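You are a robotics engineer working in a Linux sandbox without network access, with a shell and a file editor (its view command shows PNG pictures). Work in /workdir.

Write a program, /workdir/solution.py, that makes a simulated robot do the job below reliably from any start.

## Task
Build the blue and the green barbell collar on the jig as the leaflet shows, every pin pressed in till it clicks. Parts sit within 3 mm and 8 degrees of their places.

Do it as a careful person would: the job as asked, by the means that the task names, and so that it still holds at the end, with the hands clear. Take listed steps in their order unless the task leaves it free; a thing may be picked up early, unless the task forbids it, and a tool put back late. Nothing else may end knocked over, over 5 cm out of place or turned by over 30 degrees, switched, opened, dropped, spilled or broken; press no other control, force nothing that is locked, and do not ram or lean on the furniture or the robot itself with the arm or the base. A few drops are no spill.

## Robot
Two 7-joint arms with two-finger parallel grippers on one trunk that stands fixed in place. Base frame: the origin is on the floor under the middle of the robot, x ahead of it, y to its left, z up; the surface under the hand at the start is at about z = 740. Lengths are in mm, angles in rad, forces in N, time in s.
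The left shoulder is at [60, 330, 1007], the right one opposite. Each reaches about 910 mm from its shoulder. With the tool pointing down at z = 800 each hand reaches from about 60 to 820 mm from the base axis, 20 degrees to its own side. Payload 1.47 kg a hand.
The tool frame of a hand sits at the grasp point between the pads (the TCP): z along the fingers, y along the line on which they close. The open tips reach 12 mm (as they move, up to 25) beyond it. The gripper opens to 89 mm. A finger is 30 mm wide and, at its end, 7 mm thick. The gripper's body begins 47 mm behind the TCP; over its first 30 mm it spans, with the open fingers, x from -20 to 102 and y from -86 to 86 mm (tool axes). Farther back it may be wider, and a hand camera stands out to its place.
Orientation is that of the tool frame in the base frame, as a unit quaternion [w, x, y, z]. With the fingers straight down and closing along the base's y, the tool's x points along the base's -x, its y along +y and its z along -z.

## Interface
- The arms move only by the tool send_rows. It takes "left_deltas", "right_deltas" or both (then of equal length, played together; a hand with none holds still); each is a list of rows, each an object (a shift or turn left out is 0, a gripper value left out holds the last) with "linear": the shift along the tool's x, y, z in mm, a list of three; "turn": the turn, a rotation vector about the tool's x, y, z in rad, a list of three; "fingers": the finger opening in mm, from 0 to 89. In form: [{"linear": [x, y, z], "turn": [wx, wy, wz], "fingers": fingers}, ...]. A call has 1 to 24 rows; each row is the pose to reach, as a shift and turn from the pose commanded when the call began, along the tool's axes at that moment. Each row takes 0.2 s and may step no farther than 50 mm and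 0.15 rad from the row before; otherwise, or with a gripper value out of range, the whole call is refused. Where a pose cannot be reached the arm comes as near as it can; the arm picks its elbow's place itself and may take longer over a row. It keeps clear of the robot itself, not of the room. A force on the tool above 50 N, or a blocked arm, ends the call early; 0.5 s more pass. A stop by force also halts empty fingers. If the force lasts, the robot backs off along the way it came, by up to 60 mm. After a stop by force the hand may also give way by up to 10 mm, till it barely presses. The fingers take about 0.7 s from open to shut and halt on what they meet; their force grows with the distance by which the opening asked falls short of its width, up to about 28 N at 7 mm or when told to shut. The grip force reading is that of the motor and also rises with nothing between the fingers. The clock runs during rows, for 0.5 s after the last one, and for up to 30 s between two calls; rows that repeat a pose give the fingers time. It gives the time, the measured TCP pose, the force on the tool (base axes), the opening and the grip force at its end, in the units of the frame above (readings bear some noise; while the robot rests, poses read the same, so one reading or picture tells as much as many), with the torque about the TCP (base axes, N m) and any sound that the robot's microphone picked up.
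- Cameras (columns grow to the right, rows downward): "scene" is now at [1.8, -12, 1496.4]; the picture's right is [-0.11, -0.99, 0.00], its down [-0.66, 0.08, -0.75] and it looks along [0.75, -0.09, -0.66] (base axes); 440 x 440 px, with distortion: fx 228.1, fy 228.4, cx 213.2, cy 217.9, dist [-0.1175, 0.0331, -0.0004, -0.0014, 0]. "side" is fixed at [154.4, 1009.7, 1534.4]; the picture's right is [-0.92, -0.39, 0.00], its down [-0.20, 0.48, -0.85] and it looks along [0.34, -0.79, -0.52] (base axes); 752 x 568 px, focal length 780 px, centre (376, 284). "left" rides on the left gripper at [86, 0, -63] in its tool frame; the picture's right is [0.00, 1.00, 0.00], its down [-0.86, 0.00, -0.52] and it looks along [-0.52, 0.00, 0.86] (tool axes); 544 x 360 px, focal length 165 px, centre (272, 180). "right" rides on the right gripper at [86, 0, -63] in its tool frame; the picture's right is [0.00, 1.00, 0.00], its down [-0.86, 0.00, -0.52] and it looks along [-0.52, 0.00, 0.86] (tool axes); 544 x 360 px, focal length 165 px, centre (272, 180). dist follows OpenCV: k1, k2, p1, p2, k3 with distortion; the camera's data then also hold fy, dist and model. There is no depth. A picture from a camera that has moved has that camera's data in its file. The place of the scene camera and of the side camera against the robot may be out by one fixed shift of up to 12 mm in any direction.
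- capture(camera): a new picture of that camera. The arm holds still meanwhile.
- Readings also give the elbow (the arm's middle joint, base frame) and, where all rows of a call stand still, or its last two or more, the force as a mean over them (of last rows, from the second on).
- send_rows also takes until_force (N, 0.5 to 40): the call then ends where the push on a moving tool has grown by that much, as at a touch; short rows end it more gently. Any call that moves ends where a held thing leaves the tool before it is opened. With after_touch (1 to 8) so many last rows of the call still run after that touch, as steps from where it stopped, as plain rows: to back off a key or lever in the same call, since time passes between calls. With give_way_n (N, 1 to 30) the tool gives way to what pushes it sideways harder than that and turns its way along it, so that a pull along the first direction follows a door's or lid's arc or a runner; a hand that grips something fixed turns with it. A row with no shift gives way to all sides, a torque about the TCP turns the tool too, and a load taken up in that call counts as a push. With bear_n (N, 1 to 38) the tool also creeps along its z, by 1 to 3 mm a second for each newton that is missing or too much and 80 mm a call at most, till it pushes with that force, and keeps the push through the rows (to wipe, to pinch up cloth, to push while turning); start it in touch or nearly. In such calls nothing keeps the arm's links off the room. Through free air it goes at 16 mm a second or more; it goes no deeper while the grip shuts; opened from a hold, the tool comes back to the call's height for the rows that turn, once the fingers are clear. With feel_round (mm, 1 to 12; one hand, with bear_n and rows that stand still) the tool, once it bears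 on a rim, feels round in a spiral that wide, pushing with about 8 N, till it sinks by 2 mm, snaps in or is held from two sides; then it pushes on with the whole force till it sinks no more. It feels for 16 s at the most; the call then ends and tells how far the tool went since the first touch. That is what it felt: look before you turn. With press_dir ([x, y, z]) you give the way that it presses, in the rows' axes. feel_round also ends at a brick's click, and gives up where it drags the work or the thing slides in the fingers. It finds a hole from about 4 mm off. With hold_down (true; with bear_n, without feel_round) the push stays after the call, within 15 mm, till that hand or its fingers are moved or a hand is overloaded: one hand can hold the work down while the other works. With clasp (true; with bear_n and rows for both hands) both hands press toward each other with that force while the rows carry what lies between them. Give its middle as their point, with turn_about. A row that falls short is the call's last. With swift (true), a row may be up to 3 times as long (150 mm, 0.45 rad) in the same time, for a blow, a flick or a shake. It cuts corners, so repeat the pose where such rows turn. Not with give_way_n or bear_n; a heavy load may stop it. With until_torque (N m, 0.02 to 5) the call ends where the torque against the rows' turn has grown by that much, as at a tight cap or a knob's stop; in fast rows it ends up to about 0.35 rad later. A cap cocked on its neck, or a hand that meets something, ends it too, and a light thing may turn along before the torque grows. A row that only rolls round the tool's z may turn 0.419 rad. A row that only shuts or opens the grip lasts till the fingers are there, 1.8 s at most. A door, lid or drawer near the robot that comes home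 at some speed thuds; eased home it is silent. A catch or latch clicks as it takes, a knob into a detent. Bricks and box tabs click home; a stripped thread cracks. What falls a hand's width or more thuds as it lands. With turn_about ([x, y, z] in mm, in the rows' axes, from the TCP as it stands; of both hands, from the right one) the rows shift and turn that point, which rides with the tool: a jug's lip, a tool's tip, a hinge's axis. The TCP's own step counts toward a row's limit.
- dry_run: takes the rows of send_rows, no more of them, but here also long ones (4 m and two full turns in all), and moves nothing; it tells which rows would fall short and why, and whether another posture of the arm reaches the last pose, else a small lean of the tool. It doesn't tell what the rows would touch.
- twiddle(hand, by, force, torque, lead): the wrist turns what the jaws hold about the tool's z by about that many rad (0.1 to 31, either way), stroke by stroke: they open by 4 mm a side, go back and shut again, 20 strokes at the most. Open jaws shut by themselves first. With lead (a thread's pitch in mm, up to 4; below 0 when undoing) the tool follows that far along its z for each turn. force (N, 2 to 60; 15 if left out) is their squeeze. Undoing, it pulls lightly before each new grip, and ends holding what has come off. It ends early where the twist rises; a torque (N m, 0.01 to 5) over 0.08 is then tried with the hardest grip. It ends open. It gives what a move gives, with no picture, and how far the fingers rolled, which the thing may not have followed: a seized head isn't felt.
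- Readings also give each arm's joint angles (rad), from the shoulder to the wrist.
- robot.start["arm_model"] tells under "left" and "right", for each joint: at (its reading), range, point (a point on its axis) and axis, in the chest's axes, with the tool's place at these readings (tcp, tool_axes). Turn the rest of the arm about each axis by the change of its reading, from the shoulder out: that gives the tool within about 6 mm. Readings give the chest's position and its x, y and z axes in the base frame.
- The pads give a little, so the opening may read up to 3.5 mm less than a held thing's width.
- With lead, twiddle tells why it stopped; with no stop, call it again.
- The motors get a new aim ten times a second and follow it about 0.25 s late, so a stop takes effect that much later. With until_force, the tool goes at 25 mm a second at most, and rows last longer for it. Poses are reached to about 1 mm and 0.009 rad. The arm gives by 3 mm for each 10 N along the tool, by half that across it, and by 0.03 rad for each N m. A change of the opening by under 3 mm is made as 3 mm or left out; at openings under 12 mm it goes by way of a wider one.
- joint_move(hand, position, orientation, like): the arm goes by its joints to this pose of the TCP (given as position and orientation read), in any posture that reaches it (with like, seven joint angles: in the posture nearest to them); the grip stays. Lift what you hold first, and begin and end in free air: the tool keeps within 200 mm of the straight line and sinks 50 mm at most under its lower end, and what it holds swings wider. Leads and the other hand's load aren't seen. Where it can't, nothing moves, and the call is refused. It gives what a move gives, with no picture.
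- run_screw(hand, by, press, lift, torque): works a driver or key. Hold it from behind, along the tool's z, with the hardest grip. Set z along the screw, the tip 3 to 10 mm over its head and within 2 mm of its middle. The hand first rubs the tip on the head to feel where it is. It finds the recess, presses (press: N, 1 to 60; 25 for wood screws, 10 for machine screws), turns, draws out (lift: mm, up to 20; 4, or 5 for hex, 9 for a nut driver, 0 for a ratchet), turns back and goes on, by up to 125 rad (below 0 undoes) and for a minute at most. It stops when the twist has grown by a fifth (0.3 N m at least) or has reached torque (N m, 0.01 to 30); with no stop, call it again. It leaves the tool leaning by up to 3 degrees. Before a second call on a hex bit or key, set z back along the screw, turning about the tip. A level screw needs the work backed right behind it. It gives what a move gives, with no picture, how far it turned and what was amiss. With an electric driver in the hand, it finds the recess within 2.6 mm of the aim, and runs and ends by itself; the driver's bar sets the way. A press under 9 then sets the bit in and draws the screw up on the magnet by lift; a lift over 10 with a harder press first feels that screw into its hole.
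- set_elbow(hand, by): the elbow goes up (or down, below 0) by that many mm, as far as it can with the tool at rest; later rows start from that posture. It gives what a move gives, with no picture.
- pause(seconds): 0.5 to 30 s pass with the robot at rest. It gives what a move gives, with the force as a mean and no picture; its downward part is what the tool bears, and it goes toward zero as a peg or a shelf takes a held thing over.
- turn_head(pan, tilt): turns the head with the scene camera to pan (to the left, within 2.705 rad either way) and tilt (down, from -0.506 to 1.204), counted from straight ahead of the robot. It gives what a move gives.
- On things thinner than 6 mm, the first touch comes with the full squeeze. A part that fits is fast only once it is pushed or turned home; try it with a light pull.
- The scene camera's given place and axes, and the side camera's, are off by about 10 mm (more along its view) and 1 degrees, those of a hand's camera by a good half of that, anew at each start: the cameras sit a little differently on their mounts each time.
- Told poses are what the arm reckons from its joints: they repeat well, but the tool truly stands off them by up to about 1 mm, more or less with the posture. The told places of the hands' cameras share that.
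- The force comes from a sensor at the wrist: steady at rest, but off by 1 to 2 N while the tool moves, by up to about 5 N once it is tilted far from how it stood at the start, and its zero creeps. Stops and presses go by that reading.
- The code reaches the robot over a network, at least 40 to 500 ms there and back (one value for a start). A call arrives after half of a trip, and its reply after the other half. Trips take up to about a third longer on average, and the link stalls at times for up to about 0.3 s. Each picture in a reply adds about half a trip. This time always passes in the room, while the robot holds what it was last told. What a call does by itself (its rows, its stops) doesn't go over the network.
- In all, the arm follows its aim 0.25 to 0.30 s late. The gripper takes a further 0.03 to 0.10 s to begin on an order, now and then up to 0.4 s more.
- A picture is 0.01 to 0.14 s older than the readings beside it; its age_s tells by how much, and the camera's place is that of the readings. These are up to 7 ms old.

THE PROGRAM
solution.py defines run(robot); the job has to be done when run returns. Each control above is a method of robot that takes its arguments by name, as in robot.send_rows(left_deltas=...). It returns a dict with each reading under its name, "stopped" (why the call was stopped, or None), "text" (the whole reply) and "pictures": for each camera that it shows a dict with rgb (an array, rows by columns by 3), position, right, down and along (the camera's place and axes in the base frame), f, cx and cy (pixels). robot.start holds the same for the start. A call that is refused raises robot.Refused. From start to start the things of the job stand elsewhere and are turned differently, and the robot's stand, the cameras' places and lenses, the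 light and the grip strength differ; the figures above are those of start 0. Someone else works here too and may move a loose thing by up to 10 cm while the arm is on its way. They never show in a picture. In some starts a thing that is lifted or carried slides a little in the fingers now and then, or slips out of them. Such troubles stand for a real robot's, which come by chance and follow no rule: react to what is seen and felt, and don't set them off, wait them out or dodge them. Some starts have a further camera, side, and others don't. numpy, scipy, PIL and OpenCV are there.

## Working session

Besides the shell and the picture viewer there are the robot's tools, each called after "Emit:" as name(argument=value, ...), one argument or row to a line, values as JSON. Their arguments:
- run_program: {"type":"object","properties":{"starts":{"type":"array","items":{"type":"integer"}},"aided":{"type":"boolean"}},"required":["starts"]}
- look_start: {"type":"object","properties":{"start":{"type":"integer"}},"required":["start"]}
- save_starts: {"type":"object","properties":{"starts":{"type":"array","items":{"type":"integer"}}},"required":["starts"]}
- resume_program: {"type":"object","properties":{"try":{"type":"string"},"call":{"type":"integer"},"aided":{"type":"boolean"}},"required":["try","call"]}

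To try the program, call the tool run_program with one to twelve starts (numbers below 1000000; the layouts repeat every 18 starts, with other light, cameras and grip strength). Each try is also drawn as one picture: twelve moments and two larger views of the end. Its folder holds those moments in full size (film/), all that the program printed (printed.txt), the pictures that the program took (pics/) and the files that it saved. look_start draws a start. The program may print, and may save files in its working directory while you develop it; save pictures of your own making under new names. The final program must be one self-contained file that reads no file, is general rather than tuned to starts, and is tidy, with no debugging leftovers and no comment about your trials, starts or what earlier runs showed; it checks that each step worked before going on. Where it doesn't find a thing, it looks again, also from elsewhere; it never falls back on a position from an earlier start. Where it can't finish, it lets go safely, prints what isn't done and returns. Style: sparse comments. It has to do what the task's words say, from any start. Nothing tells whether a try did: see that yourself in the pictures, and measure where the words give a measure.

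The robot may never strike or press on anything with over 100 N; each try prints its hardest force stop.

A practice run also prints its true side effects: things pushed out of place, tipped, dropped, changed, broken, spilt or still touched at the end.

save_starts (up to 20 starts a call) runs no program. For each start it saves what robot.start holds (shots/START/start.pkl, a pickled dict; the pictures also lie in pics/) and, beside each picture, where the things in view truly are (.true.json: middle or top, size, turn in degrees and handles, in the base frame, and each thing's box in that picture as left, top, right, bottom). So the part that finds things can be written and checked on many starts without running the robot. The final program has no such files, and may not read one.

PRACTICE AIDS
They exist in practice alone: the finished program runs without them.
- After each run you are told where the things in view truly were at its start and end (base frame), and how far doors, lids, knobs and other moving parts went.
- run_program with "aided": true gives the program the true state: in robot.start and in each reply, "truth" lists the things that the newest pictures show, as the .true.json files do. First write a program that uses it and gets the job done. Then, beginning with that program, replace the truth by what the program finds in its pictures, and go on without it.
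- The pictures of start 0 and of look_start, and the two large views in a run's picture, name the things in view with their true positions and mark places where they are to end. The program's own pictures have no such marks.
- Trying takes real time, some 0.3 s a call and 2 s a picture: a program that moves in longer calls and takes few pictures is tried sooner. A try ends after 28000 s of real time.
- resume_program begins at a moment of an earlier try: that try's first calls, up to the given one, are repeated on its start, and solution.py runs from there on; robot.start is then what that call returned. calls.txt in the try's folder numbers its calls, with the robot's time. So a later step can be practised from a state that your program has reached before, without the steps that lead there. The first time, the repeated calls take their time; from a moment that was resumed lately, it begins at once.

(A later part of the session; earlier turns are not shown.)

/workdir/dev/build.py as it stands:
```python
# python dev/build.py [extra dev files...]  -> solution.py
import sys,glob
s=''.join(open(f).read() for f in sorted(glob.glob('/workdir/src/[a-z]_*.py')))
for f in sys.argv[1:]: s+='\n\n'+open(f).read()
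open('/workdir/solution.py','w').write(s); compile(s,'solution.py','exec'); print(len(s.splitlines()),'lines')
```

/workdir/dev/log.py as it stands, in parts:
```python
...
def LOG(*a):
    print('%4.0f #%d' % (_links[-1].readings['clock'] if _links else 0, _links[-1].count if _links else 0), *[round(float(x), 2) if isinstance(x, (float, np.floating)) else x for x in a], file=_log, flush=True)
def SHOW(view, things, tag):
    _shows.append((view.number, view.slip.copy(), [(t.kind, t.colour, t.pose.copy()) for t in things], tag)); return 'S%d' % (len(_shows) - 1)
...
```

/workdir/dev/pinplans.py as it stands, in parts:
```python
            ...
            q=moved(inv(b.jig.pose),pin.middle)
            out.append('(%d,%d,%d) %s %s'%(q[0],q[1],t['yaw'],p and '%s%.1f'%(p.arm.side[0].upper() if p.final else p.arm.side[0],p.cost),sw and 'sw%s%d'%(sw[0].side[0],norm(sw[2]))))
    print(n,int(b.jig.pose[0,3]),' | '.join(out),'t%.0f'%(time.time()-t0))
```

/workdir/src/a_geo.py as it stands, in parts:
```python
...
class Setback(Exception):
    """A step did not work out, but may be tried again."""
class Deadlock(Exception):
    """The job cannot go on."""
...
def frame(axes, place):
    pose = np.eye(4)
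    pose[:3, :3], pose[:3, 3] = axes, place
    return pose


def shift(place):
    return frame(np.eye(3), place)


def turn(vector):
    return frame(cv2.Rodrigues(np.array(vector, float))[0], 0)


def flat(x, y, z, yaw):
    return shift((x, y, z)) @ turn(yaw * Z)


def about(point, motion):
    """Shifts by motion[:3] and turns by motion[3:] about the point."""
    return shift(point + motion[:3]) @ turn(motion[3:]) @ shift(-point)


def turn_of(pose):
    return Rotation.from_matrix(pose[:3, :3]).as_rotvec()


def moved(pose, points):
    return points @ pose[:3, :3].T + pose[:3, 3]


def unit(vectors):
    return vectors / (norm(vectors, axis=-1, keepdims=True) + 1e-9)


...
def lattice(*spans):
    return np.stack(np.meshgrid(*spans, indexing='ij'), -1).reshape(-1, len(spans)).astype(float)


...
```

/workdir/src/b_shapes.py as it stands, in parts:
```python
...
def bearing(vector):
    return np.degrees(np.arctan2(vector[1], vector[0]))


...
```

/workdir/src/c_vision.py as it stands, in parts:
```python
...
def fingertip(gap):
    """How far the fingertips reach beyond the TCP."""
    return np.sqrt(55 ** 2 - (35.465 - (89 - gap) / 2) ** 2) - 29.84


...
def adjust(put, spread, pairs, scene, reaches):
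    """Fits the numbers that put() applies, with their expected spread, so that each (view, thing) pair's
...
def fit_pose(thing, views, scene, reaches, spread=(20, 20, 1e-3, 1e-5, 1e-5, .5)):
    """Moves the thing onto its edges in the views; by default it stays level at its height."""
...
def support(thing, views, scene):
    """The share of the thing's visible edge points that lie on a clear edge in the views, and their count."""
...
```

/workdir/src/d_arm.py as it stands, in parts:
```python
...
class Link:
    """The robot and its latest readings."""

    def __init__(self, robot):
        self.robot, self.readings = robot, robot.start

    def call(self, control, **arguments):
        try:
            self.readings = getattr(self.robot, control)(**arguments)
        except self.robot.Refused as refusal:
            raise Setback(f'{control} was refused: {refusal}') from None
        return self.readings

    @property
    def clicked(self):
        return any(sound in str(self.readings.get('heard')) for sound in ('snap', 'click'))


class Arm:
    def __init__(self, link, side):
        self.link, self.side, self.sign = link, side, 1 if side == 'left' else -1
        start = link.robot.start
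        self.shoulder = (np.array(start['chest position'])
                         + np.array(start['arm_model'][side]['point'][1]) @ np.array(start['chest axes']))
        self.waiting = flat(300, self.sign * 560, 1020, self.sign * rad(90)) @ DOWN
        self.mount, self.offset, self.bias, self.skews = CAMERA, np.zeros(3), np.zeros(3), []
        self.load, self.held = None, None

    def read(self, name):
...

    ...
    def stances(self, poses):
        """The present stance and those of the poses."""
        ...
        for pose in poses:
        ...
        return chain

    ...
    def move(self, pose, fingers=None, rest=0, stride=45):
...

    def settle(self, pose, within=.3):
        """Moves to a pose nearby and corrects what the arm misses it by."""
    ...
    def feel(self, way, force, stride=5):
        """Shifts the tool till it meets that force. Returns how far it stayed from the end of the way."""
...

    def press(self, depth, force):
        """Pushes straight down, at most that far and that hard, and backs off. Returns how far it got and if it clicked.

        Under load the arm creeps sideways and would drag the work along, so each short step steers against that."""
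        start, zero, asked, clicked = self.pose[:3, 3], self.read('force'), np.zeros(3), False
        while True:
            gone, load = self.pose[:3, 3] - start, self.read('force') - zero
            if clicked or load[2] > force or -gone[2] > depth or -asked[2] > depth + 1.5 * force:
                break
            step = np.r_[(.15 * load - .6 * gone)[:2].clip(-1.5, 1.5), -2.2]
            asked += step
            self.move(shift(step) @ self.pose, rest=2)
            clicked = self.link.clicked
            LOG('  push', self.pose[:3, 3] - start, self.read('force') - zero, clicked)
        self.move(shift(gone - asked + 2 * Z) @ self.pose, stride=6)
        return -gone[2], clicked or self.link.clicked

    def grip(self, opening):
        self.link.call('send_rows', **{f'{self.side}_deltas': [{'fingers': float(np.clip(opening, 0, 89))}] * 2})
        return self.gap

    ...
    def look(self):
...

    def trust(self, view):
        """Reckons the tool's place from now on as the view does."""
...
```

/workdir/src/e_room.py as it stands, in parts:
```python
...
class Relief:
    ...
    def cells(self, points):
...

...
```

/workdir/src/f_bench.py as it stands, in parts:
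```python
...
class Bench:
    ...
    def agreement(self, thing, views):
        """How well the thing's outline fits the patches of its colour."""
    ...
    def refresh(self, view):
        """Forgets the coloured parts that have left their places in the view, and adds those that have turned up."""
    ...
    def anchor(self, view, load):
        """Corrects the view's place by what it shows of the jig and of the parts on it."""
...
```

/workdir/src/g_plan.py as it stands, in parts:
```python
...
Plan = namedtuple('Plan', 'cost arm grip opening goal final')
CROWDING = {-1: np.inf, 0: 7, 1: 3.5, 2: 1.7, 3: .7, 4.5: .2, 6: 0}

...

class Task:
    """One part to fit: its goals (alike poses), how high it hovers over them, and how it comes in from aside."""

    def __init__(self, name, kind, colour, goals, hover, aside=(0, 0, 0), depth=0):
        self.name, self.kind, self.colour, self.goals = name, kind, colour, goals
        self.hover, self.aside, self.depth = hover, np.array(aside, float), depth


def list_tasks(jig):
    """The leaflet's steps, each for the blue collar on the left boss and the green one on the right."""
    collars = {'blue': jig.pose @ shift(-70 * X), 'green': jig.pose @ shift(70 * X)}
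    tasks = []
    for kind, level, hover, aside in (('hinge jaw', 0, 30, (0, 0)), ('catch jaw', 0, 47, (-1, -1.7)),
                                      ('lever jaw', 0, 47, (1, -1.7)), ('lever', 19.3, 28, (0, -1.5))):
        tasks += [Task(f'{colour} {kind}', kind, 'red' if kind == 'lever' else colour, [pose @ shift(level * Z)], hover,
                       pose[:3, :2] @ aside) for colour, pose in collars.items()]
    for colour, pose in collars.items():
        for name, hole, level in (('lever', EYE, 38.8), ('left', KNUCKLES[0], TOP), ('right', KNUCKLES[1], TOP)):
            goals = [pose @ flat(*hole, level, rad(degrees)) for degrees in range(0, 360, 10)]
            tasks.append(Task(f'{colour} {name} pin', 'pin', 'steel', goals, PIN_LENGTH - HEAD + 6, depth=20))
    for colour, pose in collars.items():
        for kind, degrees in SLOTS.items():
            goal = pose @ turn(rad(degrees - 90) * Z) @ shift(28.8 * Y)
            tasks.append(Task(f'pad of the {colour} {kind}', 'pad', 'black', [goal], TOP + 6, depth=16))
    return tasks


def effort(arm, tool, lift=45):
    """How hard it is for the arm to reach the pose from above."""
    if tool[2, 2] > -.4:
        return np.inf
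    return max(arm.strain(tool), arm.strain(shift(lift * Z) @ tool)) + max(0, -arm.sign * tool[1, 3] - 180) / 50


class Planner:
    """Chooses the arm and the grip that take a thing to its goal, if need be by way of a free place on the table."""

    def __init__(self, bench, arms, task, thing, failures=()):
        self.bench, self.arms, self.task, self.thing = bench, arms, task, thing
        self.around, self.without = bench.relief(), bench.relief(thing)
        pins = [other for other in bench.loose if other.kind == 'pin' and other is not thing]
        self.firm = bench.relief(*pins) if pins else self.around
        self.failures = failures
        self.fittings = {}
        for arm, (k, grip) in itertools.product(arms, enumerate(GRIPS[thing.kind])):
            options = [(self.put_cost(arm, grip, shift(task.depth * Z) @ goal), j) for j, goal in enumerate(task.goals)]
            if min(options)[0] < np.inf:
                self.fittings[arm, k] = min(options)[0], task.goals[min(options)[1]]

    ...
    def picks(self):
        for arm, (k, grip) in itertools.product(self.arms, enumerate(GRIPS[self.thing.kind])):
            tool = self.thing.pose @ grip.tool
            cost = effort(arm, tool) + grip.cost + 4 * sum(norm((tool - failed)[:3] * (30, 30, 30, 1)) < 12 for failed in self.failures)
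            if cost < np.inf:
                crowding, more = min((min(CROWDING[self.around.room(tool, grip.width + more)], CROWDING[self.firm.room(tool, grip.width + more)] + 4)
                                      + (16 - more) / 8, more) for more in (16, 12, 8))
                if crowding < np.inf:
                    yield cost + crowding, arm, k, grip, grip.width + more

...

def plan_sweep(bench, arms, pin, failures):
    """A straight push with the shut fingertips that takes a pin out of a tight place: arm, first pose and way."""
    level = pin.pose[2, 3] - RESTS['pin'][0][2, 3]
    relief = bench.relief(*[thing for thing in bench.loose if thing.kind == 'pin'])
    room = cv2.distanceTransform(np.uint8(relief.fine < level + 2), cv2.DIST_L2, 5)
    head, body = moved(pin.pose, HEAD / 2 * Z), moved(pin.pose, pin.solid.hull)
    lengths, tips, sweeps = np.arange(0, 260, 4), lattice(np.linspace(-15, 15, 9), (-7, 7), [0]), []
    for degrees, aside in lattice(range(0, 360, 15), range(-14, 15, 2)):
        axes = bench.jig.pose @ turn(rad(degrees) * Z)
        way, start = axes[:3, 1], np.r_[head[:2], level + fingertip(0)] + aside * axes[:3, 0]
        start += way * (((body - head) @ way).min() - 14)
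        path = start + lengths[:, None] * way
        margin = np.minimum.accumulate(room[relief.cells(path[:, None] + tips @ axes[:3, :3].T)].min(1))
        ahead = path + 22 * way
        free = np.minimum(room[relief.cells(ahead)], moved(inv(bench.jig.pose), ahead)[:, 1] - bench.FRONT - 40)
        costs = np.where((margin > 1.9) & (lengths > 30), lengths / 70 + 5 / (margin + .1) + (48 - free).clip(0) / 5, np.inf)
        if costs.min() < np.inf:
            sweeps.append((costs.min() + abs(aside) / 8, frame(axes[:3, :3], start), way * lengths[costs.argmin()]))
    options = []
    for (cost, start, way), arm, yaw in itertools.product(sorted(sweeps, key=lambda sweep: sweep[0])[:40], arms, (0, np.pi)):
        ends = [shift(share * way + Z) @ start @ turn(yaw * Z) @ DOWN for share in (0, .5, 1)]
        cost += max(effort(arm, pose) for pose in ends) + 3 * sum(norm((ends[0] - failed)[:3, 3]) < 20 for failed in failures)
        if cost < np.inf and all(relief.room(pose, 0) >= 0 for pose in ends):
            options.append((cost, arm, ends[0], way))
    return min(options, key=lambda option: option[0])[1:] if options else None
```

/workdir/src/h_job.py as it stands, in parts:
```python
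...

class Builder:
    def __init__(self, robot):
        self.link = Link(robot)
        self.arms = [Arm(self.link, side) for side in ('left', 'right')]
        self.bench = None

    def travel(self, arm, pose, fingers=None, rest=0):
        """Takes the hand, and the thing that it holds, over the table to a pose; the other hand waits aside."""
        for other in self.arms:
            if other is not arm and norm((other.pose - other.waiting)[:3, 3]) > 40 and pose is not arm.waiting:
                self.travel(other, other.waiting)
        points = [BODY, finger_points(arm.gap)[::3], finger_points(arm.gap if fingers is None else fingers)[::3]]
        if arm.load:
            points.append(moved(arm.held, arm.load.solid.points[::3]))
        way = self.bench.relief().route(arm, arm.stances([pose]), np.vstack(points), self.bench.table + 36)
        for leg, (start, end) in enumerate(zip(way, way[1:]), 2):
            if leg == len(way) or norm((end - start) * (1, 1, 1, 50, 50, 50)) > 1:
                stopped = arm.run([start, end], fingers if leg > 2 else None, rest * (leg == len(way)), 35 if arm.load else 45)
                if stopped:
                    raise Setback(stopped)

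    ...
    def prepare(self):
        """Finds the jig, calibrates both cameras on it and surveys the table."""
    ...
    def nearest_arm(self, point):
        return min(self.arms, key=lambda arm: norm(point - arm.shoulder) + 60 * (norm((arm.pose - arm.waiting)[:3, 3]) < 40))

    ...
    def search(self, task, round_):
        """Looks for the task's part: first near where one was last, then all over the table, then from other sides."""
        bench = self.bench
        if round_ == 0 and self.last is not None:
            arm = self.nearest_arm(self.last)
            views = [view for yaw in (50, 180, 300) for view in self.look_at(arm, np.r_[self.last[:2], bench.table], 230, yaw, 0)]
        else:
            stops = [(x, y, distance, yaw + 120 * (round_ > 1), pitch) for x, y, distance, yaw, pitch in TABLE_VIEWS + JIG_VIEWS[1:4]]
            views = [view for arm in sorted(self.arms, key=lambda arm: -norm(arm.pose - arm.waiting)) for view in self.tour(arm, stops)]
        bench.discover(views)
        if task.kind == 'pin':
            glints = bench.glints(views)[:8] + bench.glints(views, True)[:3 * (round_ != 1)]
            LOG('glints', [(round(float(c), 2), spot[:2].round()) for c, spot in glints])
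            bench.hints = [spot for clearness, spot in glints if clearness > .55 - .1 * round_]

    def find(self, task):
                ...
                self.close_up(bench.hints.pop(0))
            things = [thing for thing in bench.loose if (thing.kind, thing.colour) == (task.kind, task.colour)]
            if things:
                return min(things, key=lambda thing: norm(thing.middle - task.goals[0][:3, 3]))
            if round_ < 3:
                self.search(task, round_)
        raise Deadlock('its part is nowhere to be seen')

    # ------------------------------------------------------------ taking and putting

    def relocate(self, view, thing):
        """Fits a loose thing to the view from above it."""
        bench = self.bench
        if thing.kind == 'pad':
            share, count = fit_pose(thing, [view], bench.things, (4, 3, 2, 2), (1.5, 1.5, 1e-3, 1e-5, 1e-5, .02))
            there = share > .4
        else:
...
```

```bash
cd /workdir && python - <<'E'
def sub(f,a,b,n=1):
    s=open(f).read(); assert s.count(a)>=1,(f,a); open(f,'w').write(s.replace(a,b) if n==0 else s.replace(a,b,n))
f='src/d_arm.py'
sub(f,"self.robot, self.readings = robot, robot.start","self.robot, self.readings, self.clicks = robot, robot.start, 0")
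sub(f,"""        return self.readings

    @property
    def clicked(self):
        return any(sound in str(self.readings.get('heard')) for sound in ('snap', 'click'))
""","""        self.clicks += any(sound in str(self.readings.get('heard')) for sound in ('snap', 'click'))
        return self.readings
""")
s=open(f).read(); a=s.index("    def press(self"); b=s.index("    def grip(self")
s=s[:a]+'''    def press(self, depth, force):
        """Pushes straight down till it clicks, at most that far and that hard, and backs off. Returns how far it got.

        Under load the arm creeps sideways and would drag the work along, so each short step steers against that."""
        start, zero, clicks = self.pose[:3, 3], self.read('force'), self.link.clicks
        asked = gone = load = np.zeros(3)
        while self.link.clicks == clicks and load[2] < force and -gone[2] < depth and -asked[2] < depth + 1.5 * force:
            step = np.r_[(.15 * load - .6 * gone)[:2].clip(-1.5, 1.5), -2.2]
            self.move(shift(step) @ self.pose, rest=2)
            asked, gone, load = asked + step, self.pose[:3, 3] - start, self.read('force') - zero
            LOG('  push', gone, load, self.link.clicks - clicks)
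        self.move(shift(gone - asked + 2 * Z) @ self.pose, stride=6)
        return -gone[2]

'''+s[b:]
s=s.replace("self.load, self.held = None, None","self.load, self.held, self.width = None, None, 0")
s=s.replace('''    @property
    def pose(self):''','''    @property
    def waits(self):
        return norm((self.pose - self.waiting)[:3, 3]) < 40

    @property
    def holds(self):
        return self.load is not None and abs(self.gap - self.width) < 3

    @property
    def pose(self):''')
open(f,'w').write(s)

f='src/g_plan.py'
s=open(f).read(); a=s.index("class Task:"); b=s.index("def effort(")
s=s[:a]+'''class Task:
    """One part to fit. It hovers over one of its alike goals and comes in from aside.

    A pin or a pad is let go 'proud' mm above its goal in the part of the 'base' task, and then pressed home."""

    def __init__(self, name, kind, colour, goals, hover, aside=0 * X, proud=0, base=None):
        self.name, self.kind, self.colour, self.goals = name, kind, colour, goals
        self.hover, self.aside, self.proud, self.base = hover, aside, proud, base
        self.thing, self.done = None, False

    def true_to_base(self, goal):
        """The goal, shifted as far as its base stands off."""
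        if self.base is None:
            return goal
        return frame(goal[:3, :3], moved(self.base.thing.pose @ inv(self.base.goals[0]), goal[:3, 3]))


def list_tasks(jig):
    """The leaflet's steps, each for the blue collar on the left boss and the green one on the right."""
    collars = {'blue': jig.pose @ shift(-70 * X), 'green': jig.pose @ shift(70 * X)}
    parts, pins, pads = {}, [], []
    for kind, level, hover, aside in (('hinge jaw', 0, 30, (0, 0)), ('catch jaw', 0, 47, (-1, -1.7)),
                                      ('lever jaw', 0, 47, (1, -1.7)), ('lever', 19.3, 28, (0, -1.5))):
        for colour, pose in collars.items():
            parts[colour, kind] = Task(f'{kind} of the {colour} collar', kind, 'red' if kind == 'lever' else colour,
                                       [pose @ shift(level * Z)], hover, pose[:3, :2] @ aside)
    for colour, pose in collars.items():
        for kind, hole, level in (('lever', EYE, 38.8), ('catch jaw', KNUCKLES[0], TOP), ('lever jaw', KNUCKLES[1], TOP)):
            goals = [pose @ flat(*hole, level, rad(degrees)) for degrees in range(0, 360, 10)]
            pins.append(Task(f'pin of the {colour} {kind}', 'pin', 'steel', goals, 39, proud=17, base=parts[colour, kind]))
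        for kind, degrees in SLOTS.items():
            goal = pose @ turn(rad(degrees - 90) * Z) @ shift(28.8 * Y)
            pads.append(Task(f'pad of the {colour} {kind}', 'pad', 'black', [goal], 46, -.7 * goal[:3, 1], 16, parts[colour, kind]))
    return list(parts.values()) + pins + pads


'''+s[b:]
s=s.replace("shift(task.depth * Z) @ goal","shift(task.proud * Z) @ goal")
a=s.index("def plan_sweep(")
s=s[:a]+'''def plan_sweep(bench, arms, pin, failures):
    """A straight push with the shut fingertips that takes a pin out of a tight or far place."""
    level = pin.pose[2, 3] - RESTS['pin'][0][2, 3]
    relief = bench.relief(*[thing for thing in bench.loose if thing.kind == 'pin'])
    room = cv2.distanceTransform(np.uint8(relief.fine < level + 2), cv2.DIST_L2, 5)
    head, body = moved(pin.pose, HEAD / 2 * Z), moved(pin.pose, pin.solid.hull)
    lengths, tips, pushes, sweeps = np.arange(0, 260, 4), lattice(np.linspace(-15, 15, 9), (-7, 7), [0]), [], []
    for degrees, aside in lattice(range(0, 360, 15), range(-14, 15, 2)):
        axes = (bench.jig.pose @ turn(rad(degrees) * Z))[:3, :3]
        way = axes[:, 1]
        path = np.r_[head[:2], level] + aside * axes[:, 0] + way * (((body - head) @ way).min() - 16 + lengths[:, None])
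        margin = np.minimum.accumulate(room[relief.cells(path[:, None] + tips @ axes.T)].min(1))
        ahead = path + 22 * way
        free = np.minimum(room[relief.cells(ahead)], moved(inv(bench.jig.pose), ahead)[:, 1] - bench.FRONT - 40)
        far = np.min([norm((ahead - arm.shoulder)[:, :2], axis=1) for arm in arms], 0)
        costs = lengths / 70 + 5 / (margin + .1) + (48 - free).clip(0) / 5 + (far - 640).clip(0) / 20 + abs(aside) / 8
        costs[(margin < 1.9) | (lengths < 30)] = np.inf
        pushes.append((costs.min(), frame(axes, path[0]), way * lengths[costs.argmin()]))
    pushes = [push for push in sorted(pushes, key=lambda push: push[0])[:40] if push[0] < np.inf]
    for (cost, start, way), arm, yaw, lean in itertools.product(pushes, arms, (0, np.pi), rad([0, 15, -15, 28, -28])):
        tool = shift((1 + 7 * abs(np.sin(lean))) * Z) @ start @ turn(yaw * Z) @ turn(lean * X) @ DOWN @ shift(-fingertip(0) * Z)
        cost += 4 * abs(lean) + max(effort(arm, tool), effort(arm, shift(way) @ tool)) + 4 * repeats(tool, failures)
        sweeps.append(Sweep(8 + cost, arm, tool, way))
    for sweep in sorted(sweeps, key=lambda sweep: sweep.cost):
        if sweep.cost < np.inf and all(relief.room(shift(share * sweep.way) @ sweep.tool, 0) >= 0 for share in (0, .3, .6, 1)):
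            return sweep
    return None
'''
s=s.replace("CROWDING = {","Sweep = namedtuple('Sweep', 'cost arm tool way')\nCROWDING = {")
s=s.replace("4 * sum(norm((tool - failed)[:3] * (30, 30, 30, 1)) < 12 for failed in self.failures)","4 * repeats(tool, self.failures)")
s=s.replace("class Planner:",'''def repeats(tool, failures):
    """How many of the poses that failed are much like this one."""
    return sum(norm((tool - failed)[:3] * (30, 30, 30, 1)) < 12 for failed in failures)


class Planner:''')
open(f,'w').write(s)

f='src/h_job.py'
s=open(f).read()
a=s.index("    # ------------------------------------------------------------ taking and putting")
head=s[:a]
head=head.replace("class Builder:\n",'class Scout:\n    """Moves the hands over the table and finds out what lies where."""\n\n')
head=head.replace("norm((other.pose - other.waiting)[:3, 3]) > 40 and","not other.waits and").replace("60 * (norm((arm.pose - arm.waiting)[:3, 3]) < 40)","60 * arm.waits").replace("key=lambda arm: -norm(arm.pose - arm.waiting)","key=lambda arm: arm.waits")
head=head.replace("        self.bench = None\n","        self.bench, self.last = None, None\n")
open('src/h_scout.py','w').write(head.rstrip()+'\n')
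import os; os.remove(f)
E
cat > src/i_job.py <<'E'


# ---------------------------------------------------------------- building

class Builder(Scout):
    """Takes the parts to their places."""

    def __init__(self, robot):
        super().__init__(robot)
        self.tasks, self.failures = [], []

    def relocate(self, view, thing):
        """Fits a loose thing to the view from above it."""
        bench = self.bench
        if thing.colour in KINDS:
            share, count = fit_pose(thing, [view], bench.things, (5, 4, 3, 2, 2), (3, 3, 1e-3, 1e-5, 1e-5, .1))
            there = share > .45 and bench.agreement(thing, [view]) > .5
        else:
            before = thing.middle
            share, count = fit_pose(thing, [view], bench.things, (4, 3, 2, 2), (1.5, 1.5, 1e-3, 1e-5, 1e-5, .04))
            LOG('   support', support(thing, [view], bench.things), thing.middle - before)
            there = support(thing, [view], bench.things)[0] > .22
        LOG('relocate', thing.kind, share, count, thing.middle, SHOW(view, [thing], 'pick'))
        if not there:
            bench.loose.remove(thing)
            bench.hints += [thing.middle] * (thing.kind == 'pin')
        bench.refresh(view)
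        if thing not in bench.loose:
            raise Setback(f'the {thing.kind} is no longer where it was')

    @staticmethod
    def descend(arm, tool, to_ground):
        """Feels its way down to the pose, or to just above the ground that is expected there."""
        arm.settle(shift(25 * Z) @ tool, .8)
        arm.feel(-17 * Z, 4)
        if (arm.pose - tool)[2, 3] > 11:
            raise Setback('the fingers met something on the way down')
        arm.settle(shift(8 * Z) @ tool, .4)
        arm.feel(-(12 if to_ground else 8) * Z, 3, 2.5)
        LOG('   descend', (arm.pose - tool)[:3, 3])
        if (arm.pose - tool)[2, 3] > 2:
            raise Setback('the fingers met something on the way down')
        if to_ground:
            arm.move(shift(.6 * Z) @ arm.pose)

    def pick(self, plan, thing):
        arm, grip, bench = plan.arm, plan.grip, self.bench
        self.travel(arm, shift((25 if thing.kind == 'pin' else 45) * Z) @ thing.pose @ grip.tool, plan.opening, rest=2)
        self.relocate(arm.look(), thing)
        tool = thing.pose @ grip.tool
        self.failures.append(tool)
        if bench.relief(*[other for other in bench.loose if other.kind == 'pin']).room(tool, plan.opening) < 0:
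            raise Setback('the fingers have no room')
        bench.loose.remove(thing)
        bench.hints += [thing.middle] * (thing.kind == 'pin')
        self.descend(arm, tool, thing.kind == 'pin')
        arm.width = arm.grip(0)
        LOG('grip', thing.kind, 'gap', arm.width, 'width', grip.width, 'miss', (arm.pose - tool)[:3, 3], arm.read('force'))
        if not -4 < arm.width - grip.width < 2.5:
            arm.grip(plan.opening)
            raise Setback(f'the fingers did not get the {thing.kind}')
        bench.hints = [hint for hint in bench.hints if norm(hint - thing.middle) > 1]
        self.failures.pop()
        arm.load, arm.held = thing, inv(grip.tool)
        arm.move(shift(20 * Z) @ arm.pose, stride=12)

    def sweep(self, sweep, pin):
        arm, bench = sweep.arm, self.bench
        self.travel(arm, shift(25 * Z) @ sweep.tool, 0)
        self.failures.append(sweep.tool)
        self.descend(arm, sweep.tool, True)
        arm.move(shift(.5 * Z) @ arm.pose)
        left = arm.feel(sweep.way, 7)
        LOG('swept', norm(sweep.way), left, SHOW(arm.look(), [pin], 'swept'))
        self.last = moved(arm.pose, fingertip(0) * Z) + 20 * unit(sweep.way)
        bench.loose.remove(pin)
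        bench.hints.insert(0, self.last)
        arm.move(shift(35 * Z - 6 * unit(sweep.way)) @ arm.pose)

    def inspect(self, arm, task):
        """Sees where the hand is over the jig, how the thing sits in the fingers and how its base stands."""
        if not arm.holds:
            raise Setback(f'the {arm.load.kind} has slipped')
        thing, view, fits = arm.load, arm.look(), []
        thing.pose = view.tool @ arm.held
        anchored = self.bench.anchor(view, [thing])
        arm.trust(view)
        if task.base:
            r = fit_pose(task.base.thing, [view], self.bench.things + [thing], (3, 2, 2), (.7, .7, .5, .005, .005, .015))
            LOG('   base', r, task.base.thing.middle - moved(task.base.goals[0], task.base.thing.solid.middle), np.degrees(turn_of(task.base.thing.pose @ inv(task.base.goals[0]))))
        spread = (2, .7, 1.5, .02, .05, .04) if thing.colour in KINDS else (.7, .5, .7, .01, .02, .01)
        for x, z, pitch in sorted(lattice((0, 4, -4), (0, 4), (0, .15, -.15)), key=np.count_nonzero):
            guess = about(18 * Z, np.array([x, 0, z, 0, pitch, 0])) @ arm.held

            def put(motion):
                thing.pose = view.tool @ about(18 * Z, motion) @ guess
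            share, count = adjust(put, spread, [(view, thing)], self.bench.things, (5, 4, 3, 2, 2))
            fits.append((share - .05 * bool(fits), inv(view.tool) @ thing.pose))
            if fits[0][0] > (.75 if thing.colour in KINDS else .5):
                break
        share, held = max(fits, key=lambda fit: fit[0])
        change, arm.held = held @ inv(arm.held), held
        thing.pose = view.tool @ held
        LOG('inspect', thing.kind, 'anchor %.2f %d' % anchored, view.slip, 'held %.2f %d' % (share, count), len(fits), moved(change, 18 * Z) - 18 * Z, np.degrees(turn_of(change)), SHOW(view, [thing, self.bench.jig] + self.bench.fitted, 'held'))

    @staticmethod
    def release(arm):
        thing, arm.load = arm.load, None
        thing.pose = arm.pose @ arm.held
        arm.grip(arm.width + 9)
        arm.feel(20 * Z, 8)
        arm.move(shift(35 * Z) @ arm.pose, rest=2)
        return thing

    def put_down(self, arm, pose):
        self.travel(arm, shift(12 * Z) @ pose @ inv(arm.held))
        self.last = arm.pose[:3, 3]
        short = arm.feel(-16 * Z, 3, 2.5)
        LOG('put down', short - 4)
        thing = self.release(arm)
        thing.pose = pose
        if thing.kind == 'pin':
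            self.bench.hints.insert(0, thing.middle)
        else:
            self.bench.loose.append(thing)

    @staticmethod
    def lower(arm, goal, force):
        """Brings the held thing down to the pose, feeling its way. Returns by how much it stays above."""
        arm.feel((goal @ inv(arm.held) - arm.pose)[:3, 3], force, 3.5)
        return (arm.pose @ arm.held - goal)[2, 3]

    def seat(self, arm, task, goal):
        """Sets a jaw or a lever on its pegs or its lug."""
        hover = shift(task.aside + task.hover * Z) @ goal
        self.travel(arm, hover @ inv(arm.held), rest=2)
        self.inspect(arm, task)
        arm.settle(hover @ inv(arm.held))
        if self.lower(arm, shift(task.aside + 9 * Z) @ goal, 4) > 2:
            raise Setback('it met something on the way down')
        arm.settle(shift(9 * Z) @ goal @ inv(arm.held))
        above = self.lower(arm, shift(-3 * Z) @ goal, 5) - 3
        LOG('seat', above, (inv(goal) @ arm.pose @ arm.held)[:3, 3], arm.read('force'))
        if above > 2.5:
            raise Setback('it does not go down into its place')
        thing = self.release(arm)
        view = arm.look()
        self.bench.anchor(view, [thing])
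        thing.pose = goal
        share, count = fit_pose(thing, [view], self.bench.things, (4, 3, 2, 2), (2, 2, 1, .02, .02, .05))
        off = norm(moved(thing.pose, thing.solid.hull) - moved(goal, thing.solid.hull), axis=1).max()
        LOG('placed', share, count, off, thing.middle - moved(goal, thing.solid.middle), np.degrees(turn_of(inv(goal) @ thing.pose)), SHOW(view, [thing], 'placed'))
        self.last = thing.middle
        if share < .55:
            raise Setback('it is not where it was put')
        if off > 3.5:
            self.bench.loose.append(thing)
            raise Setback('it does not sit right')
        self.bench.fitted.append(thing)
        task.thing, task.done = thing, True

    def start(self, arm, task, goal):
        """Starts a pin in its hole or a pad in its dovetail."""
        self.travel(arm, shift(task.aside + task.hover * Z) @ goal @ inv(arm.held), rest=2)
        self.inspect(arm, task)
        goal = task.true_to_base(goal)
        arm.settle(shift(task.aside + (task.hover - 3) * Z) @ goal @ inv(arm.held))
        above = self.lower(arm, shift(task.aside + (task.hover - 14) * Z) @ goal, 3)
        LOG('enter', above, (inv(goal) @ arm.pose @ arm.held)[:3, 3], arm.read('force'))
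        if above > 4:
            raise Setback('it does not find its way in')
        above = self.lower(arm, shift(task.proud * Z) @ goal, 6)
        LOG('start', above, (inv(goal) @ arm.pose @ arm.held)[:3, 3], arm.read('force'))
        if not arm.holds:
            raise Setback(f'the {task.kind} has slipped')
        task.thing = self.release(arm)
        self.bench.fitted.append(task.thing)
        view = arm.look()
        LOG('started', support(task.thing, [view], self.bench.things), SHOW(view, [task.thing], 'started'))

    def press(self, task):
        """Pushes the started pin or pad home with the shut fingertips."""
        thing, goal = task.thing, task.true_to_base(task.goals[0])
        top = moved(goal, np.array([0, thing.kind == 'pad', thing.solid.high[2]])) + fingertip(0) * Z
        yaws = range(0, 360, 15) if thing.kind == 'pin' else bearing(goal[:3, 0]) + np.array([0, 180])
        relief, options = self.bench.relief(thing), []
        for arm, pose in itertools.product(self.arms, [flat(*top, rad(yaw)) @ DOWN for yaw in yaws]):
            if relief.above(moved(pose, BODY)) > 6:
                here, there = arm.stances([pose])
                options.append((effort(arm, pose) + arm.waits + abs(there[5] - here[5]) / 5, arm, pose))
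        _, arm, pose = min(options, key=lambda option: option[0])
        high = thing.pose[2, 3] - goal[2, 3] + 6
        self.travel(arm, shift(high * Z) @ pose, 0)
        arm.settle(shift(high * Z) @ pose, .6)
        clicks = self.link.clicks
        arm.feel(-(high + 2) * Z, 3)
        proud = (arm.pose - pose)[2, 3]
        LOG('touch', (arm.pose - pose)[:3, 3])
        proud -= arm.press(proud + 3, 40 if thing.kind == 'pin' else 36)
        arm.move(shift(30 * Z) @ arm.pose, rest=1)
        thing.pose = shift(max(proud, 0) * Z) @ goal
        LOG('pressed', proud, self.link.clicks - clicks, SHOW(arm.look(), [thing], 'pressed'))
        task.done = self.link.clicks > clicks or thing.kind == 'pad' and proud < 1.5
        if not task.done:
            raise Setback('it does not go home')

    def recover(self):
        """Notes a thing that has slipped from the fingers, and gets the hands clear."""
        for arm in self.arms:
            if arm.load and not arm.holds:
                LOG('LOST', arm.load.kind, arm.pose[:3, 3], arm.gap, SHOW(arm.look(), [arm.load], 'lost'))
                self.last, arm.load = arm.pose[:3, 3], None
            if arm.pose[2, 3] < self.bench.table + 110:
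                arm.run(arm.stances([shift(35 * Z) @ arm.pose]), stride=5, until_force=15)

    def fetch(self, task):
        """Finds the task's part and takes it up. Returns the plan, or None if it had to be pushed free first."""
        thing = self.find(task)
        self.last = thing.middle
        plan = Planner(self.bench, self.arms, task, thing, self.failures).plan()
        if thing.kind == 'pin' and (plan is None or plan.cost > 9):
            sweep = plan_sweep(self.bench, self.arms, thing, self.failures)
            if sweep and (plan is None or sweep.cost < plan.cost):
                LOG('SWEEP', sweep.arm.side, sweep.cost, sweep.way, plan and plan.cost)
                return self.sweep(sweep, thing)
        if plan is None:
            raise Deadlock('no grip reaches its part')
        LOG('PLAN', task.name, plan.arm.side, plan.cost, plan.final, 'opening', plan.opening, 'lean', np.degrees(np.arccos(-(thing.pose @ plan.grip.tool)[2, 2])), np.degrees(np.arccos(-(plan.goal @ plan.grip.tool)[2, 2])))
        self.pick(plan, thing)
        return plan

    def carry_out(self, task):
        self.last, self.failures, plan = None, [], None
        for _ in range(16):
            try:
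                if task.thing:
                    self.press(task)
                elif not any(arm.load for arm in self.arms):
                    plan = self.fetch(task)
                elif not plan.final:
                    self.put_down(plan.arm, plan.goal)
                elif task.base:
                    self.start(plan.arm, task, plan.goal)
                else:
                    self.seat(plan.arm, task, plan.goal)
            except Setback as setback:
                LOG('SETBACK', setback)
                self.recover()
            if task.done:
                return
        raise Deadlock('it went wrong too often')

    def build(self):
        self.prepare()
        self.tasks = list_tasks(self.bench.jig)
        for task in self.tasks:
            if task is self.tasks[8]:
                self.search(task, 1)
            self.carry_out(task)
        for arm in self.arms:
            self.travel(arm, arm.waiting, 89)


def run(robot):
    Builder(robot).build()
E
sed -i "s/sw and 'sw%s%d'%(sw\[0\].side\[0\],norm(sw\[2\]))/sw and 'sw%s%d:%.0f'%(sw.arm.side[0],norm(sw.way),sw.cost)/" dev/pinplans.py; python dev/pinplans.py | cut -c1-100 | head -9; python dev/build.py dev/log.py
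```

```text
load 0.7207748889923096 {'hinge jaw': 172, 'catch jaw': 132, 'lever jaw': 162, 'lever': 182, 'pad': 
0 675 (-346,141,-69) None swl120:12 | (55,-229,131) r7.8 swl32:14 t5
1 675 (161,-10,40) R0.6 swr32:10 | (-339,10,78) L0.7 swl32:9 t3
2 625 (-350,-21,-169) L0.3 swl32:9 | (-223,-189,133) L1.9 swl32:9 t3
3 575 (-96,-103,-70) None swl108:11 | (-253,-139,-4) R1.8 swl32:9 t4
4 575 (-21,86,-31) r9.3 swl228:14 | (-198,-211,-165) L0.3 swr32:9 t4
5 625 (177,-155,-15) R1.9 swr40:9 | (-117,-241,-179) R0.8 swl124:10 t3
6 575 (-352,-57,-8) R2.0 swl31:9 | (-201,13,68) R0.6 swl32:9 t3
7 675 (-242,162,149) l9.9 swl32:22 | (144,42,-109) r8.6 swr32:21 t4
1667 lines
```

Emit:
run_program(
  starts=[15,4,3],
)

```text
start 15: the program ran to its end; ended at 1395 s after 980 calls; force stops 0; side effects: lc pin1 is still touched; picture: runs/013_start15/film.png
truly, at the start (base frame, mm): hinge jaw middle [645.0, 310.0, 760.0], turned -80.0 degrees; catch jaw middle [598.0, 211.0, 760.0], turned 114.0 degrees; lever jaw middle [539.0, 339.0, 760.0], turned -95.0 degrees; locking lever middle [383.0, 360.0, 750.0], turned -42.0 degrees; rubber pad middle [387.0, 112.0, 760.0], turned 0.0 degrees; rubber pad middle [387.0, 66.0, 760.0], turned 0.0 degrees; rubber pad middle [387.0, 20.0, 760.0], turned 0.0 degrees; hinge jaw middle [456.0, -215.0, 760.0], turned -110.0 degrees; catch jaw middle [639.0, -176.0, 760.0], turned 91.0 degrees; lever jaw middle [537.0, -279.0, 760.0], turned -156.0 degrees; locking lever middle [380.0, -345.0, 750.0], turned 144.0 degrees; rubber pad middle [387.0, -26.0, 760.0], turned 0.0 degrees; rubber pad middle [387.0, -72.0, 760.0], turned 0.0 degrees; rubber pad middle [387.0, -118.0, 760.0], turned 0.0 degrees; hinge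 pin middle [335.0, 26.0, 745.0], turned 24.0 degrees; hinge pin middle [504.0, 198.0, 745.0], turned 57.0 degrees
truly, at the end (base frame, mm): hinge jaw middle [601.0, 67.0, 770.0], turned -90.0 degrees; catch jaw middle [563.0, 91.0, 770.0], turned -90.0 degrees; lever jaw middle [563.0, 44.0, 770.0], turned -90.0 degrees; locking lever middle [538.0, 86.0, 780.0], turned -88.0 degrees; rubber pad middle [387.0, 112.0, 760.0], turned 0.0 degrees; rubber pad middle [387.0, 66.0, 760.0], turned 0.0 degrees; rubber pad middle [387.0, 20.0, 760.0], turned 0.0 degrees; hinge jaw middle [601.0, -72.0, 770.0], turned -90.0 degrees; catch jaw middle [562.0, -49.0, 770.0], turned -90.0 degrees; lever jaw middle [563.0, -96.0, 770.0], turned -89.0 degrees; locking lever middle [535.0, -54.0, 780.0], turned -83.0 degrees; rubber pad middle [387.0, -26.0, 760.0], turned 0.0 degrees; rubber pad middle [387.0, -72.0, 760.0], turned 0.0 degrees; rubber pad middle [387.0, -118.0, 760.0], turned 0.0 degrees; hinge pin middle [596.0, 104.0, 779.0], turned 61.0 degrees; hinge pin middle [596.0, -114.0, 843.0], turned -74.0 degrees
FAILED Deadlock('it went wrong too often')

start 4: the program ran to its end; ended at 888 s after 571 calls; force stops 0; side effects: lc pin5 is still touched; picture: runs/013_start4/film.png
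truly, at the start (base frame, mm): hinge jaw middle [639.0, 221.0, 760.0], turned 88.0 degrees; catch jaw middle [471.0, 181.0, 760.0], turned -73.0 degrees; lever jaw middle [636.0, 320.0, 760.0], turned 88.0 degrees; locking lever middle [421.0, 305.0, 750.0], turned 35.0 degrees; rubber pad middle [387.0, 62.0, 760.0], turned 0.0 degrees; rubber pad middle [387.0, 16.0, 760.0], turned 0.0 degrees; rubber pad middle [387.0, -30.0, 760.0], turned 0.0 degrees; hinge jaw middle [657.0, -130.0, 760.0], turned 72.0 degrees; catch jaw middle [604.0, -238.0, 760.0], turned -80.0 degrees; lever jaw middle [468.0, -336.0, 760.0], turned 7.0 degrees; locking lever middle [306.0, -357.0, 750.0], turned 105.0 degrees; rubber pad middle [387.0, -76.0, 760.0], turned 0.0 degrees; rubber pad middle [387.0, -122.0, 760.0], turned 0.0 degrees; rubber pad middle [387.0, -168.0, 760.0], turned 0.0 degrees; hinge pin middle [668.0, -35.0, 745.0], turned -31.0 degrees; hinge pin middle [356.0, 144.0, 745.0], turned -165.0 degrees
truly, at the end (base frame, mm): hinge jaw middle [601.0, 17.0, 770.0], turned -90.0 degrees; catch jaw middle [563.0, 41.0, 770.0], turned -90.0 degrees; lever jaw middle [563.0, -6.0, 770.0], turned -90.0 degrees; locking lever middle [540.0, 35.0, 780.0], turned -94.0 degrees; rubber pad middle [387.0, 62.0, 760.0], turned 0.0 degrees; rubber pad middle [387.0, 16.0, 760.0], turned 0.0 degrees; rubber pad middle [387.0, -31.0, 760.0], turned -1.0 degrees; hinge jaw middle [601.0, -123.0, 770.0], turned -90.0 degrees; catch jaw middle [563.0, -99.0, 770.0], turned -89.0 degrees; lever jaw middle [563.0, -146.0, 770.0], turned -90.0 degrees; locking lever middle [539.0, -106.0, 780.0], turned -92.0 degrees; rubber pad middle [387.0, -76.0, 760.0], turned 0.0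 degrees; rubber pad middle [387.0, -122.0, 760.0], turned 0.0 degrees; rubber pad middle [387.0, -168.0, 760.0], turned 0.0 degrees; hinge pin middle [668.0, -35.0, 745.0], turned -31.0 degrees; hinge pin middle [356.0, 144.0, 745.0], turned -165.0 degrees
FAILED Deadlock('it went wrong too often')

start 3: the program ran to its end; ended at 960 s after 475 calls; force stops 0; side effects: none; picture: runs/013_start3/film.png
truly, at the start (base frame, mm): hinge jaw middle [653.0, 56.0, 760.0], turned 76.0 degrees; catch jaw middle [528.0, 224.0, 760.0], turned 1.0 degrees; lever jaw middle [631.0, 309.0, 760.0], turned 67.0 degrees; locking lever middle [631.0, 188.0, 750.0], turned -91.0 degrees; rubber pad middle [387.0, 112.0, 760.0], turned 0.0 degrees; rubber pad middle [387.0, 66.0, 760.0], turned 0.0 degrees; rubber pad middle [387.0, 20.0, 760.0], turned 0.0 degrees; hinge jaw middle [385.0, -173.0, 760.0], turned 167.0 degrees; catch jaw middle [575.0, -188.0, 760.0], turned 60.0 degrees; lever jaw middle [588.0, -325.0, 760.0], turned 36.0 degrees; locking lever middle [424.0, -365.0, 750.0], turned 88.0 degrees; rubber pad middle [387.0, -26.0, 760.0], turned 0.0 degrees; rubber pad middle [387.0, -72.0, 760.0], turned 0.0 degrees; rubber pad middle [387.0, -118.0, 760.0], turned 0.0 degrees; hinge pin middle [474.0, 86.0, 745.0], turned -70.0 degrees; hinge pin middle [443.0, 250.0, 745.0], turned -4.0 degrees
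truly, at the end (base frame, mm): hinge jaw middle [601.0, 68.0, 770.0], turned -90.0 degrees; catch jaw middle [562.0, 91.0, 770.0], turned -90.0 degrees; lever jaw middle [562.0, 44.0, 770.0], turned -89.0 degrees; locking lever middle [631.0, 188.0, 750.0], turned -91.0 degrees; rubber pad middle [387.0, 112.0, 760.0], turned 0.0 degrees; rubber pad middle [387.0, 66.0, 760.0], turned 0.0 degrees; rubber pad middle [387.0, 20.0, 760.0], turned 0.0 degrees; hinge jaw middle [601.0, -73.0, 770.0], turned -90.0 degrees; catch jaw middle [562.0, -50.0, 770.0], turned -90.0 degrees; lever jaw middle [588.0, -325.0, 760.0], turned 36.0 degrees; locking lever middle [424.0, -365.0, 750.0], turned 88.0 degrees; rubber pad middle [387.0, -26.0, 760.0], turned 0.0 degrees; rubber pad middle [387.0, -72.0, 760.0], turned 0.0 degrees; rubber pad middle [387.0, -118.0, 760.0], turned 0.0 degrees; hinge pin middle [474.0, 86.0, 745.0], turned -70.0 degrees; hinge pin middle [443.0, 250.0, 745.0], turned -4.0 degrees
FAILED Deadlock('it went wrong too often')
```

```bash
cd /workdir; cat > dev/lg.sh <<'E'
#!/bin/bash
# lg.sh RUN [from-time] [to-time] : the log without the routine lines
awk -v a=${2:-0} -v b=${3:-99999} '{ if ($1+0>=a && $1+0<=b && $2 ~ /^#/) print }' /workdir/runs/$1*/log.txt | grep -v "${X:-  push\|mount\|patch.*(\|   support\|   descend}" | sed 's/np.float64//g; s/  */ /g; s/\[ /[/g; s/ \]/]/g; s/array//g' | cut -c1-${W:-170}
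E
chmod +x dev/lg.sh; for s in 15 4 3; do echo == $s; grep -c . runs/013_start$s/log.txt; grep "SETBACK\|LOST\|SWEEP\|END\|  >" runs/013_start$s/log.txt | cut -c1-150 | uniq -f2 -c | head -24; done
```

```text
== 15
351
      1  642 #409    > left hand out of reach, approached as far as the arm can: row 14 (row 14: the arm would meet the robot's body; short by 15.0 mm and 0.0
      1  642 #409 SETBACK the arm fell short
      1  645 #410    > left hand out of reach, approached as far as the arm can: row 3 (row 3: the arm would meet the robot's body; short by 24.0 mm and 0.052
      1  645 #410 SETBACK the arm fell short
      5  677 #433 SETBACK it does not find its way in
      4  755 #497    > heard: snap
      1 1014 #685 SWEEP left 11.19 [  -0. -104.    0.] None
      6 1098 #737 SETBACK it does not find its way in
      1 1189 #813    > heard: snap
     15 1250 #854 SETBACK it does not find its way in
      1 1395 #980 END real 1625.39
== 4
223
      1  256 #150 SETBACK it does not go down into its place
      1  717 #443    > right hand out of reach, approached as far as the arm can: row 1 (row 1: joint 1, 6 at its end (1 is at the shoulder); short by 5.0 mm 
      2  720 #446    > right hand out of reach, approached as far as the arm can: row 2 (row 2: joint 1, 6 at its end (1 is at the shoulder); short by 5.0 mm 
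      2  722 #448    > right hand out of reach, approached as far as the arm can: row 1 (row 1: joint 1, 6 at its end (1 is at the shoulder); short by 4.0 mm 
      1  723 #449 SETBACK the arm does not reach its pose
      1  726 #451    > right hand out of reach, approached as far as the arm can: row 1 (row 1: joint 1, 6 at its end (1 is at the shoulder); short by 10.0 mm
      3  729 #454    > right hand out of reach, approached as far as the arm can: row 2 (row 2: joint 1, 6 at its end (1 is at the shoulder); short by 5.0 mm 
      1  732 #457    > right hand out of reach, approached as far as the arm can: row 1 (row 1: joint 1, 6 at its end (1 is at the shoulder); short by 4.0 mm 
      1  732 #457 SETBACK the arm does not reach its pose
      1  735 #459    > right hand out of reach, approached as far as the arm can: row 1 (row 1: joint 1, 6 at its end (1 is at the shoulder); short by 9.0 mm 
      2  738 #462    > right hand out of reach, approached as far as the arm can: row 2 (row 2: joint 1, 6 at its end (1 is at the shoulder); short by 5.0 mm 
      1  740 #464    > right hand out of reach, approached as far as the arm can: row 2 (row 2: joint 1, 6 at its end (1 is at the shoulder); short by 4.0 mm 
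      1  741 #465    > right hand out of reach, approached as far as the arm can: row 1 (row 1: joint 1, 6 at its end (1 is at the shoulder); short by 4.0 mm 
      1  741 #465 SETBACK the arm does not reach its pose
      1  744 #467    > right hand out of reach, approached as far as the arm can: row 1 (row 1: joint 1, 6 at its end (1 is at the shoulder); short by 9.0 mm 
      1  747 #470    > right hand out of reach, approached as far as the arm can: row 3 (row 3: joint 1, 6 at its end (1 is at the shoulder); short by 5.0 mm 
      1  748 #471    > right hand out of reach, approached as far as the arm can: row 2 (row 2: joint 1, 6 at its end (1 is at the shoulder); short by 4.0 mm 
      2  749 #472    > right hand out of reach, approached as far as the arm can: row 1 (row 1: joint 1, 6 at its end (1 is at the shoulder); short by 3.0 mm 
      1  750 #473 SETBACK the arm does not reach its pose
      1  753 #475    > right hand out of reach, approached as far as the arm can: row 1 (row 1: joint 1, 6 at its end (1 is at the shoulder); short by 9.0 mm 
      2  756 #478    > right hand out of reach, approached as far as the arm can: row 2 (row 2: joint 1, 6 at its end (1 is at the shoulder); short by 5.0 mm 
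      1  758 #480    > right hand out of reach, approached as far as the arm can: row 2 (row 2: joint 1, 6 at its end (1 is at the shoulder); short by 4.0 mm 
      1  759 #481    > right hand out of reach, approached as far as the arm can: row 1 (row 1: joint 1, 6 at its end (1 is at the shoulder); short by 4.0 mm 
      1  759 #481 SETBACK the arm does not reach its pose
== 3
147
      1  432 #240 SETBACK it does not go down into its place
     16  472 #264 SETBACK the lever jaw is no longer where it was
      1  960 #475 END real 900.07
```

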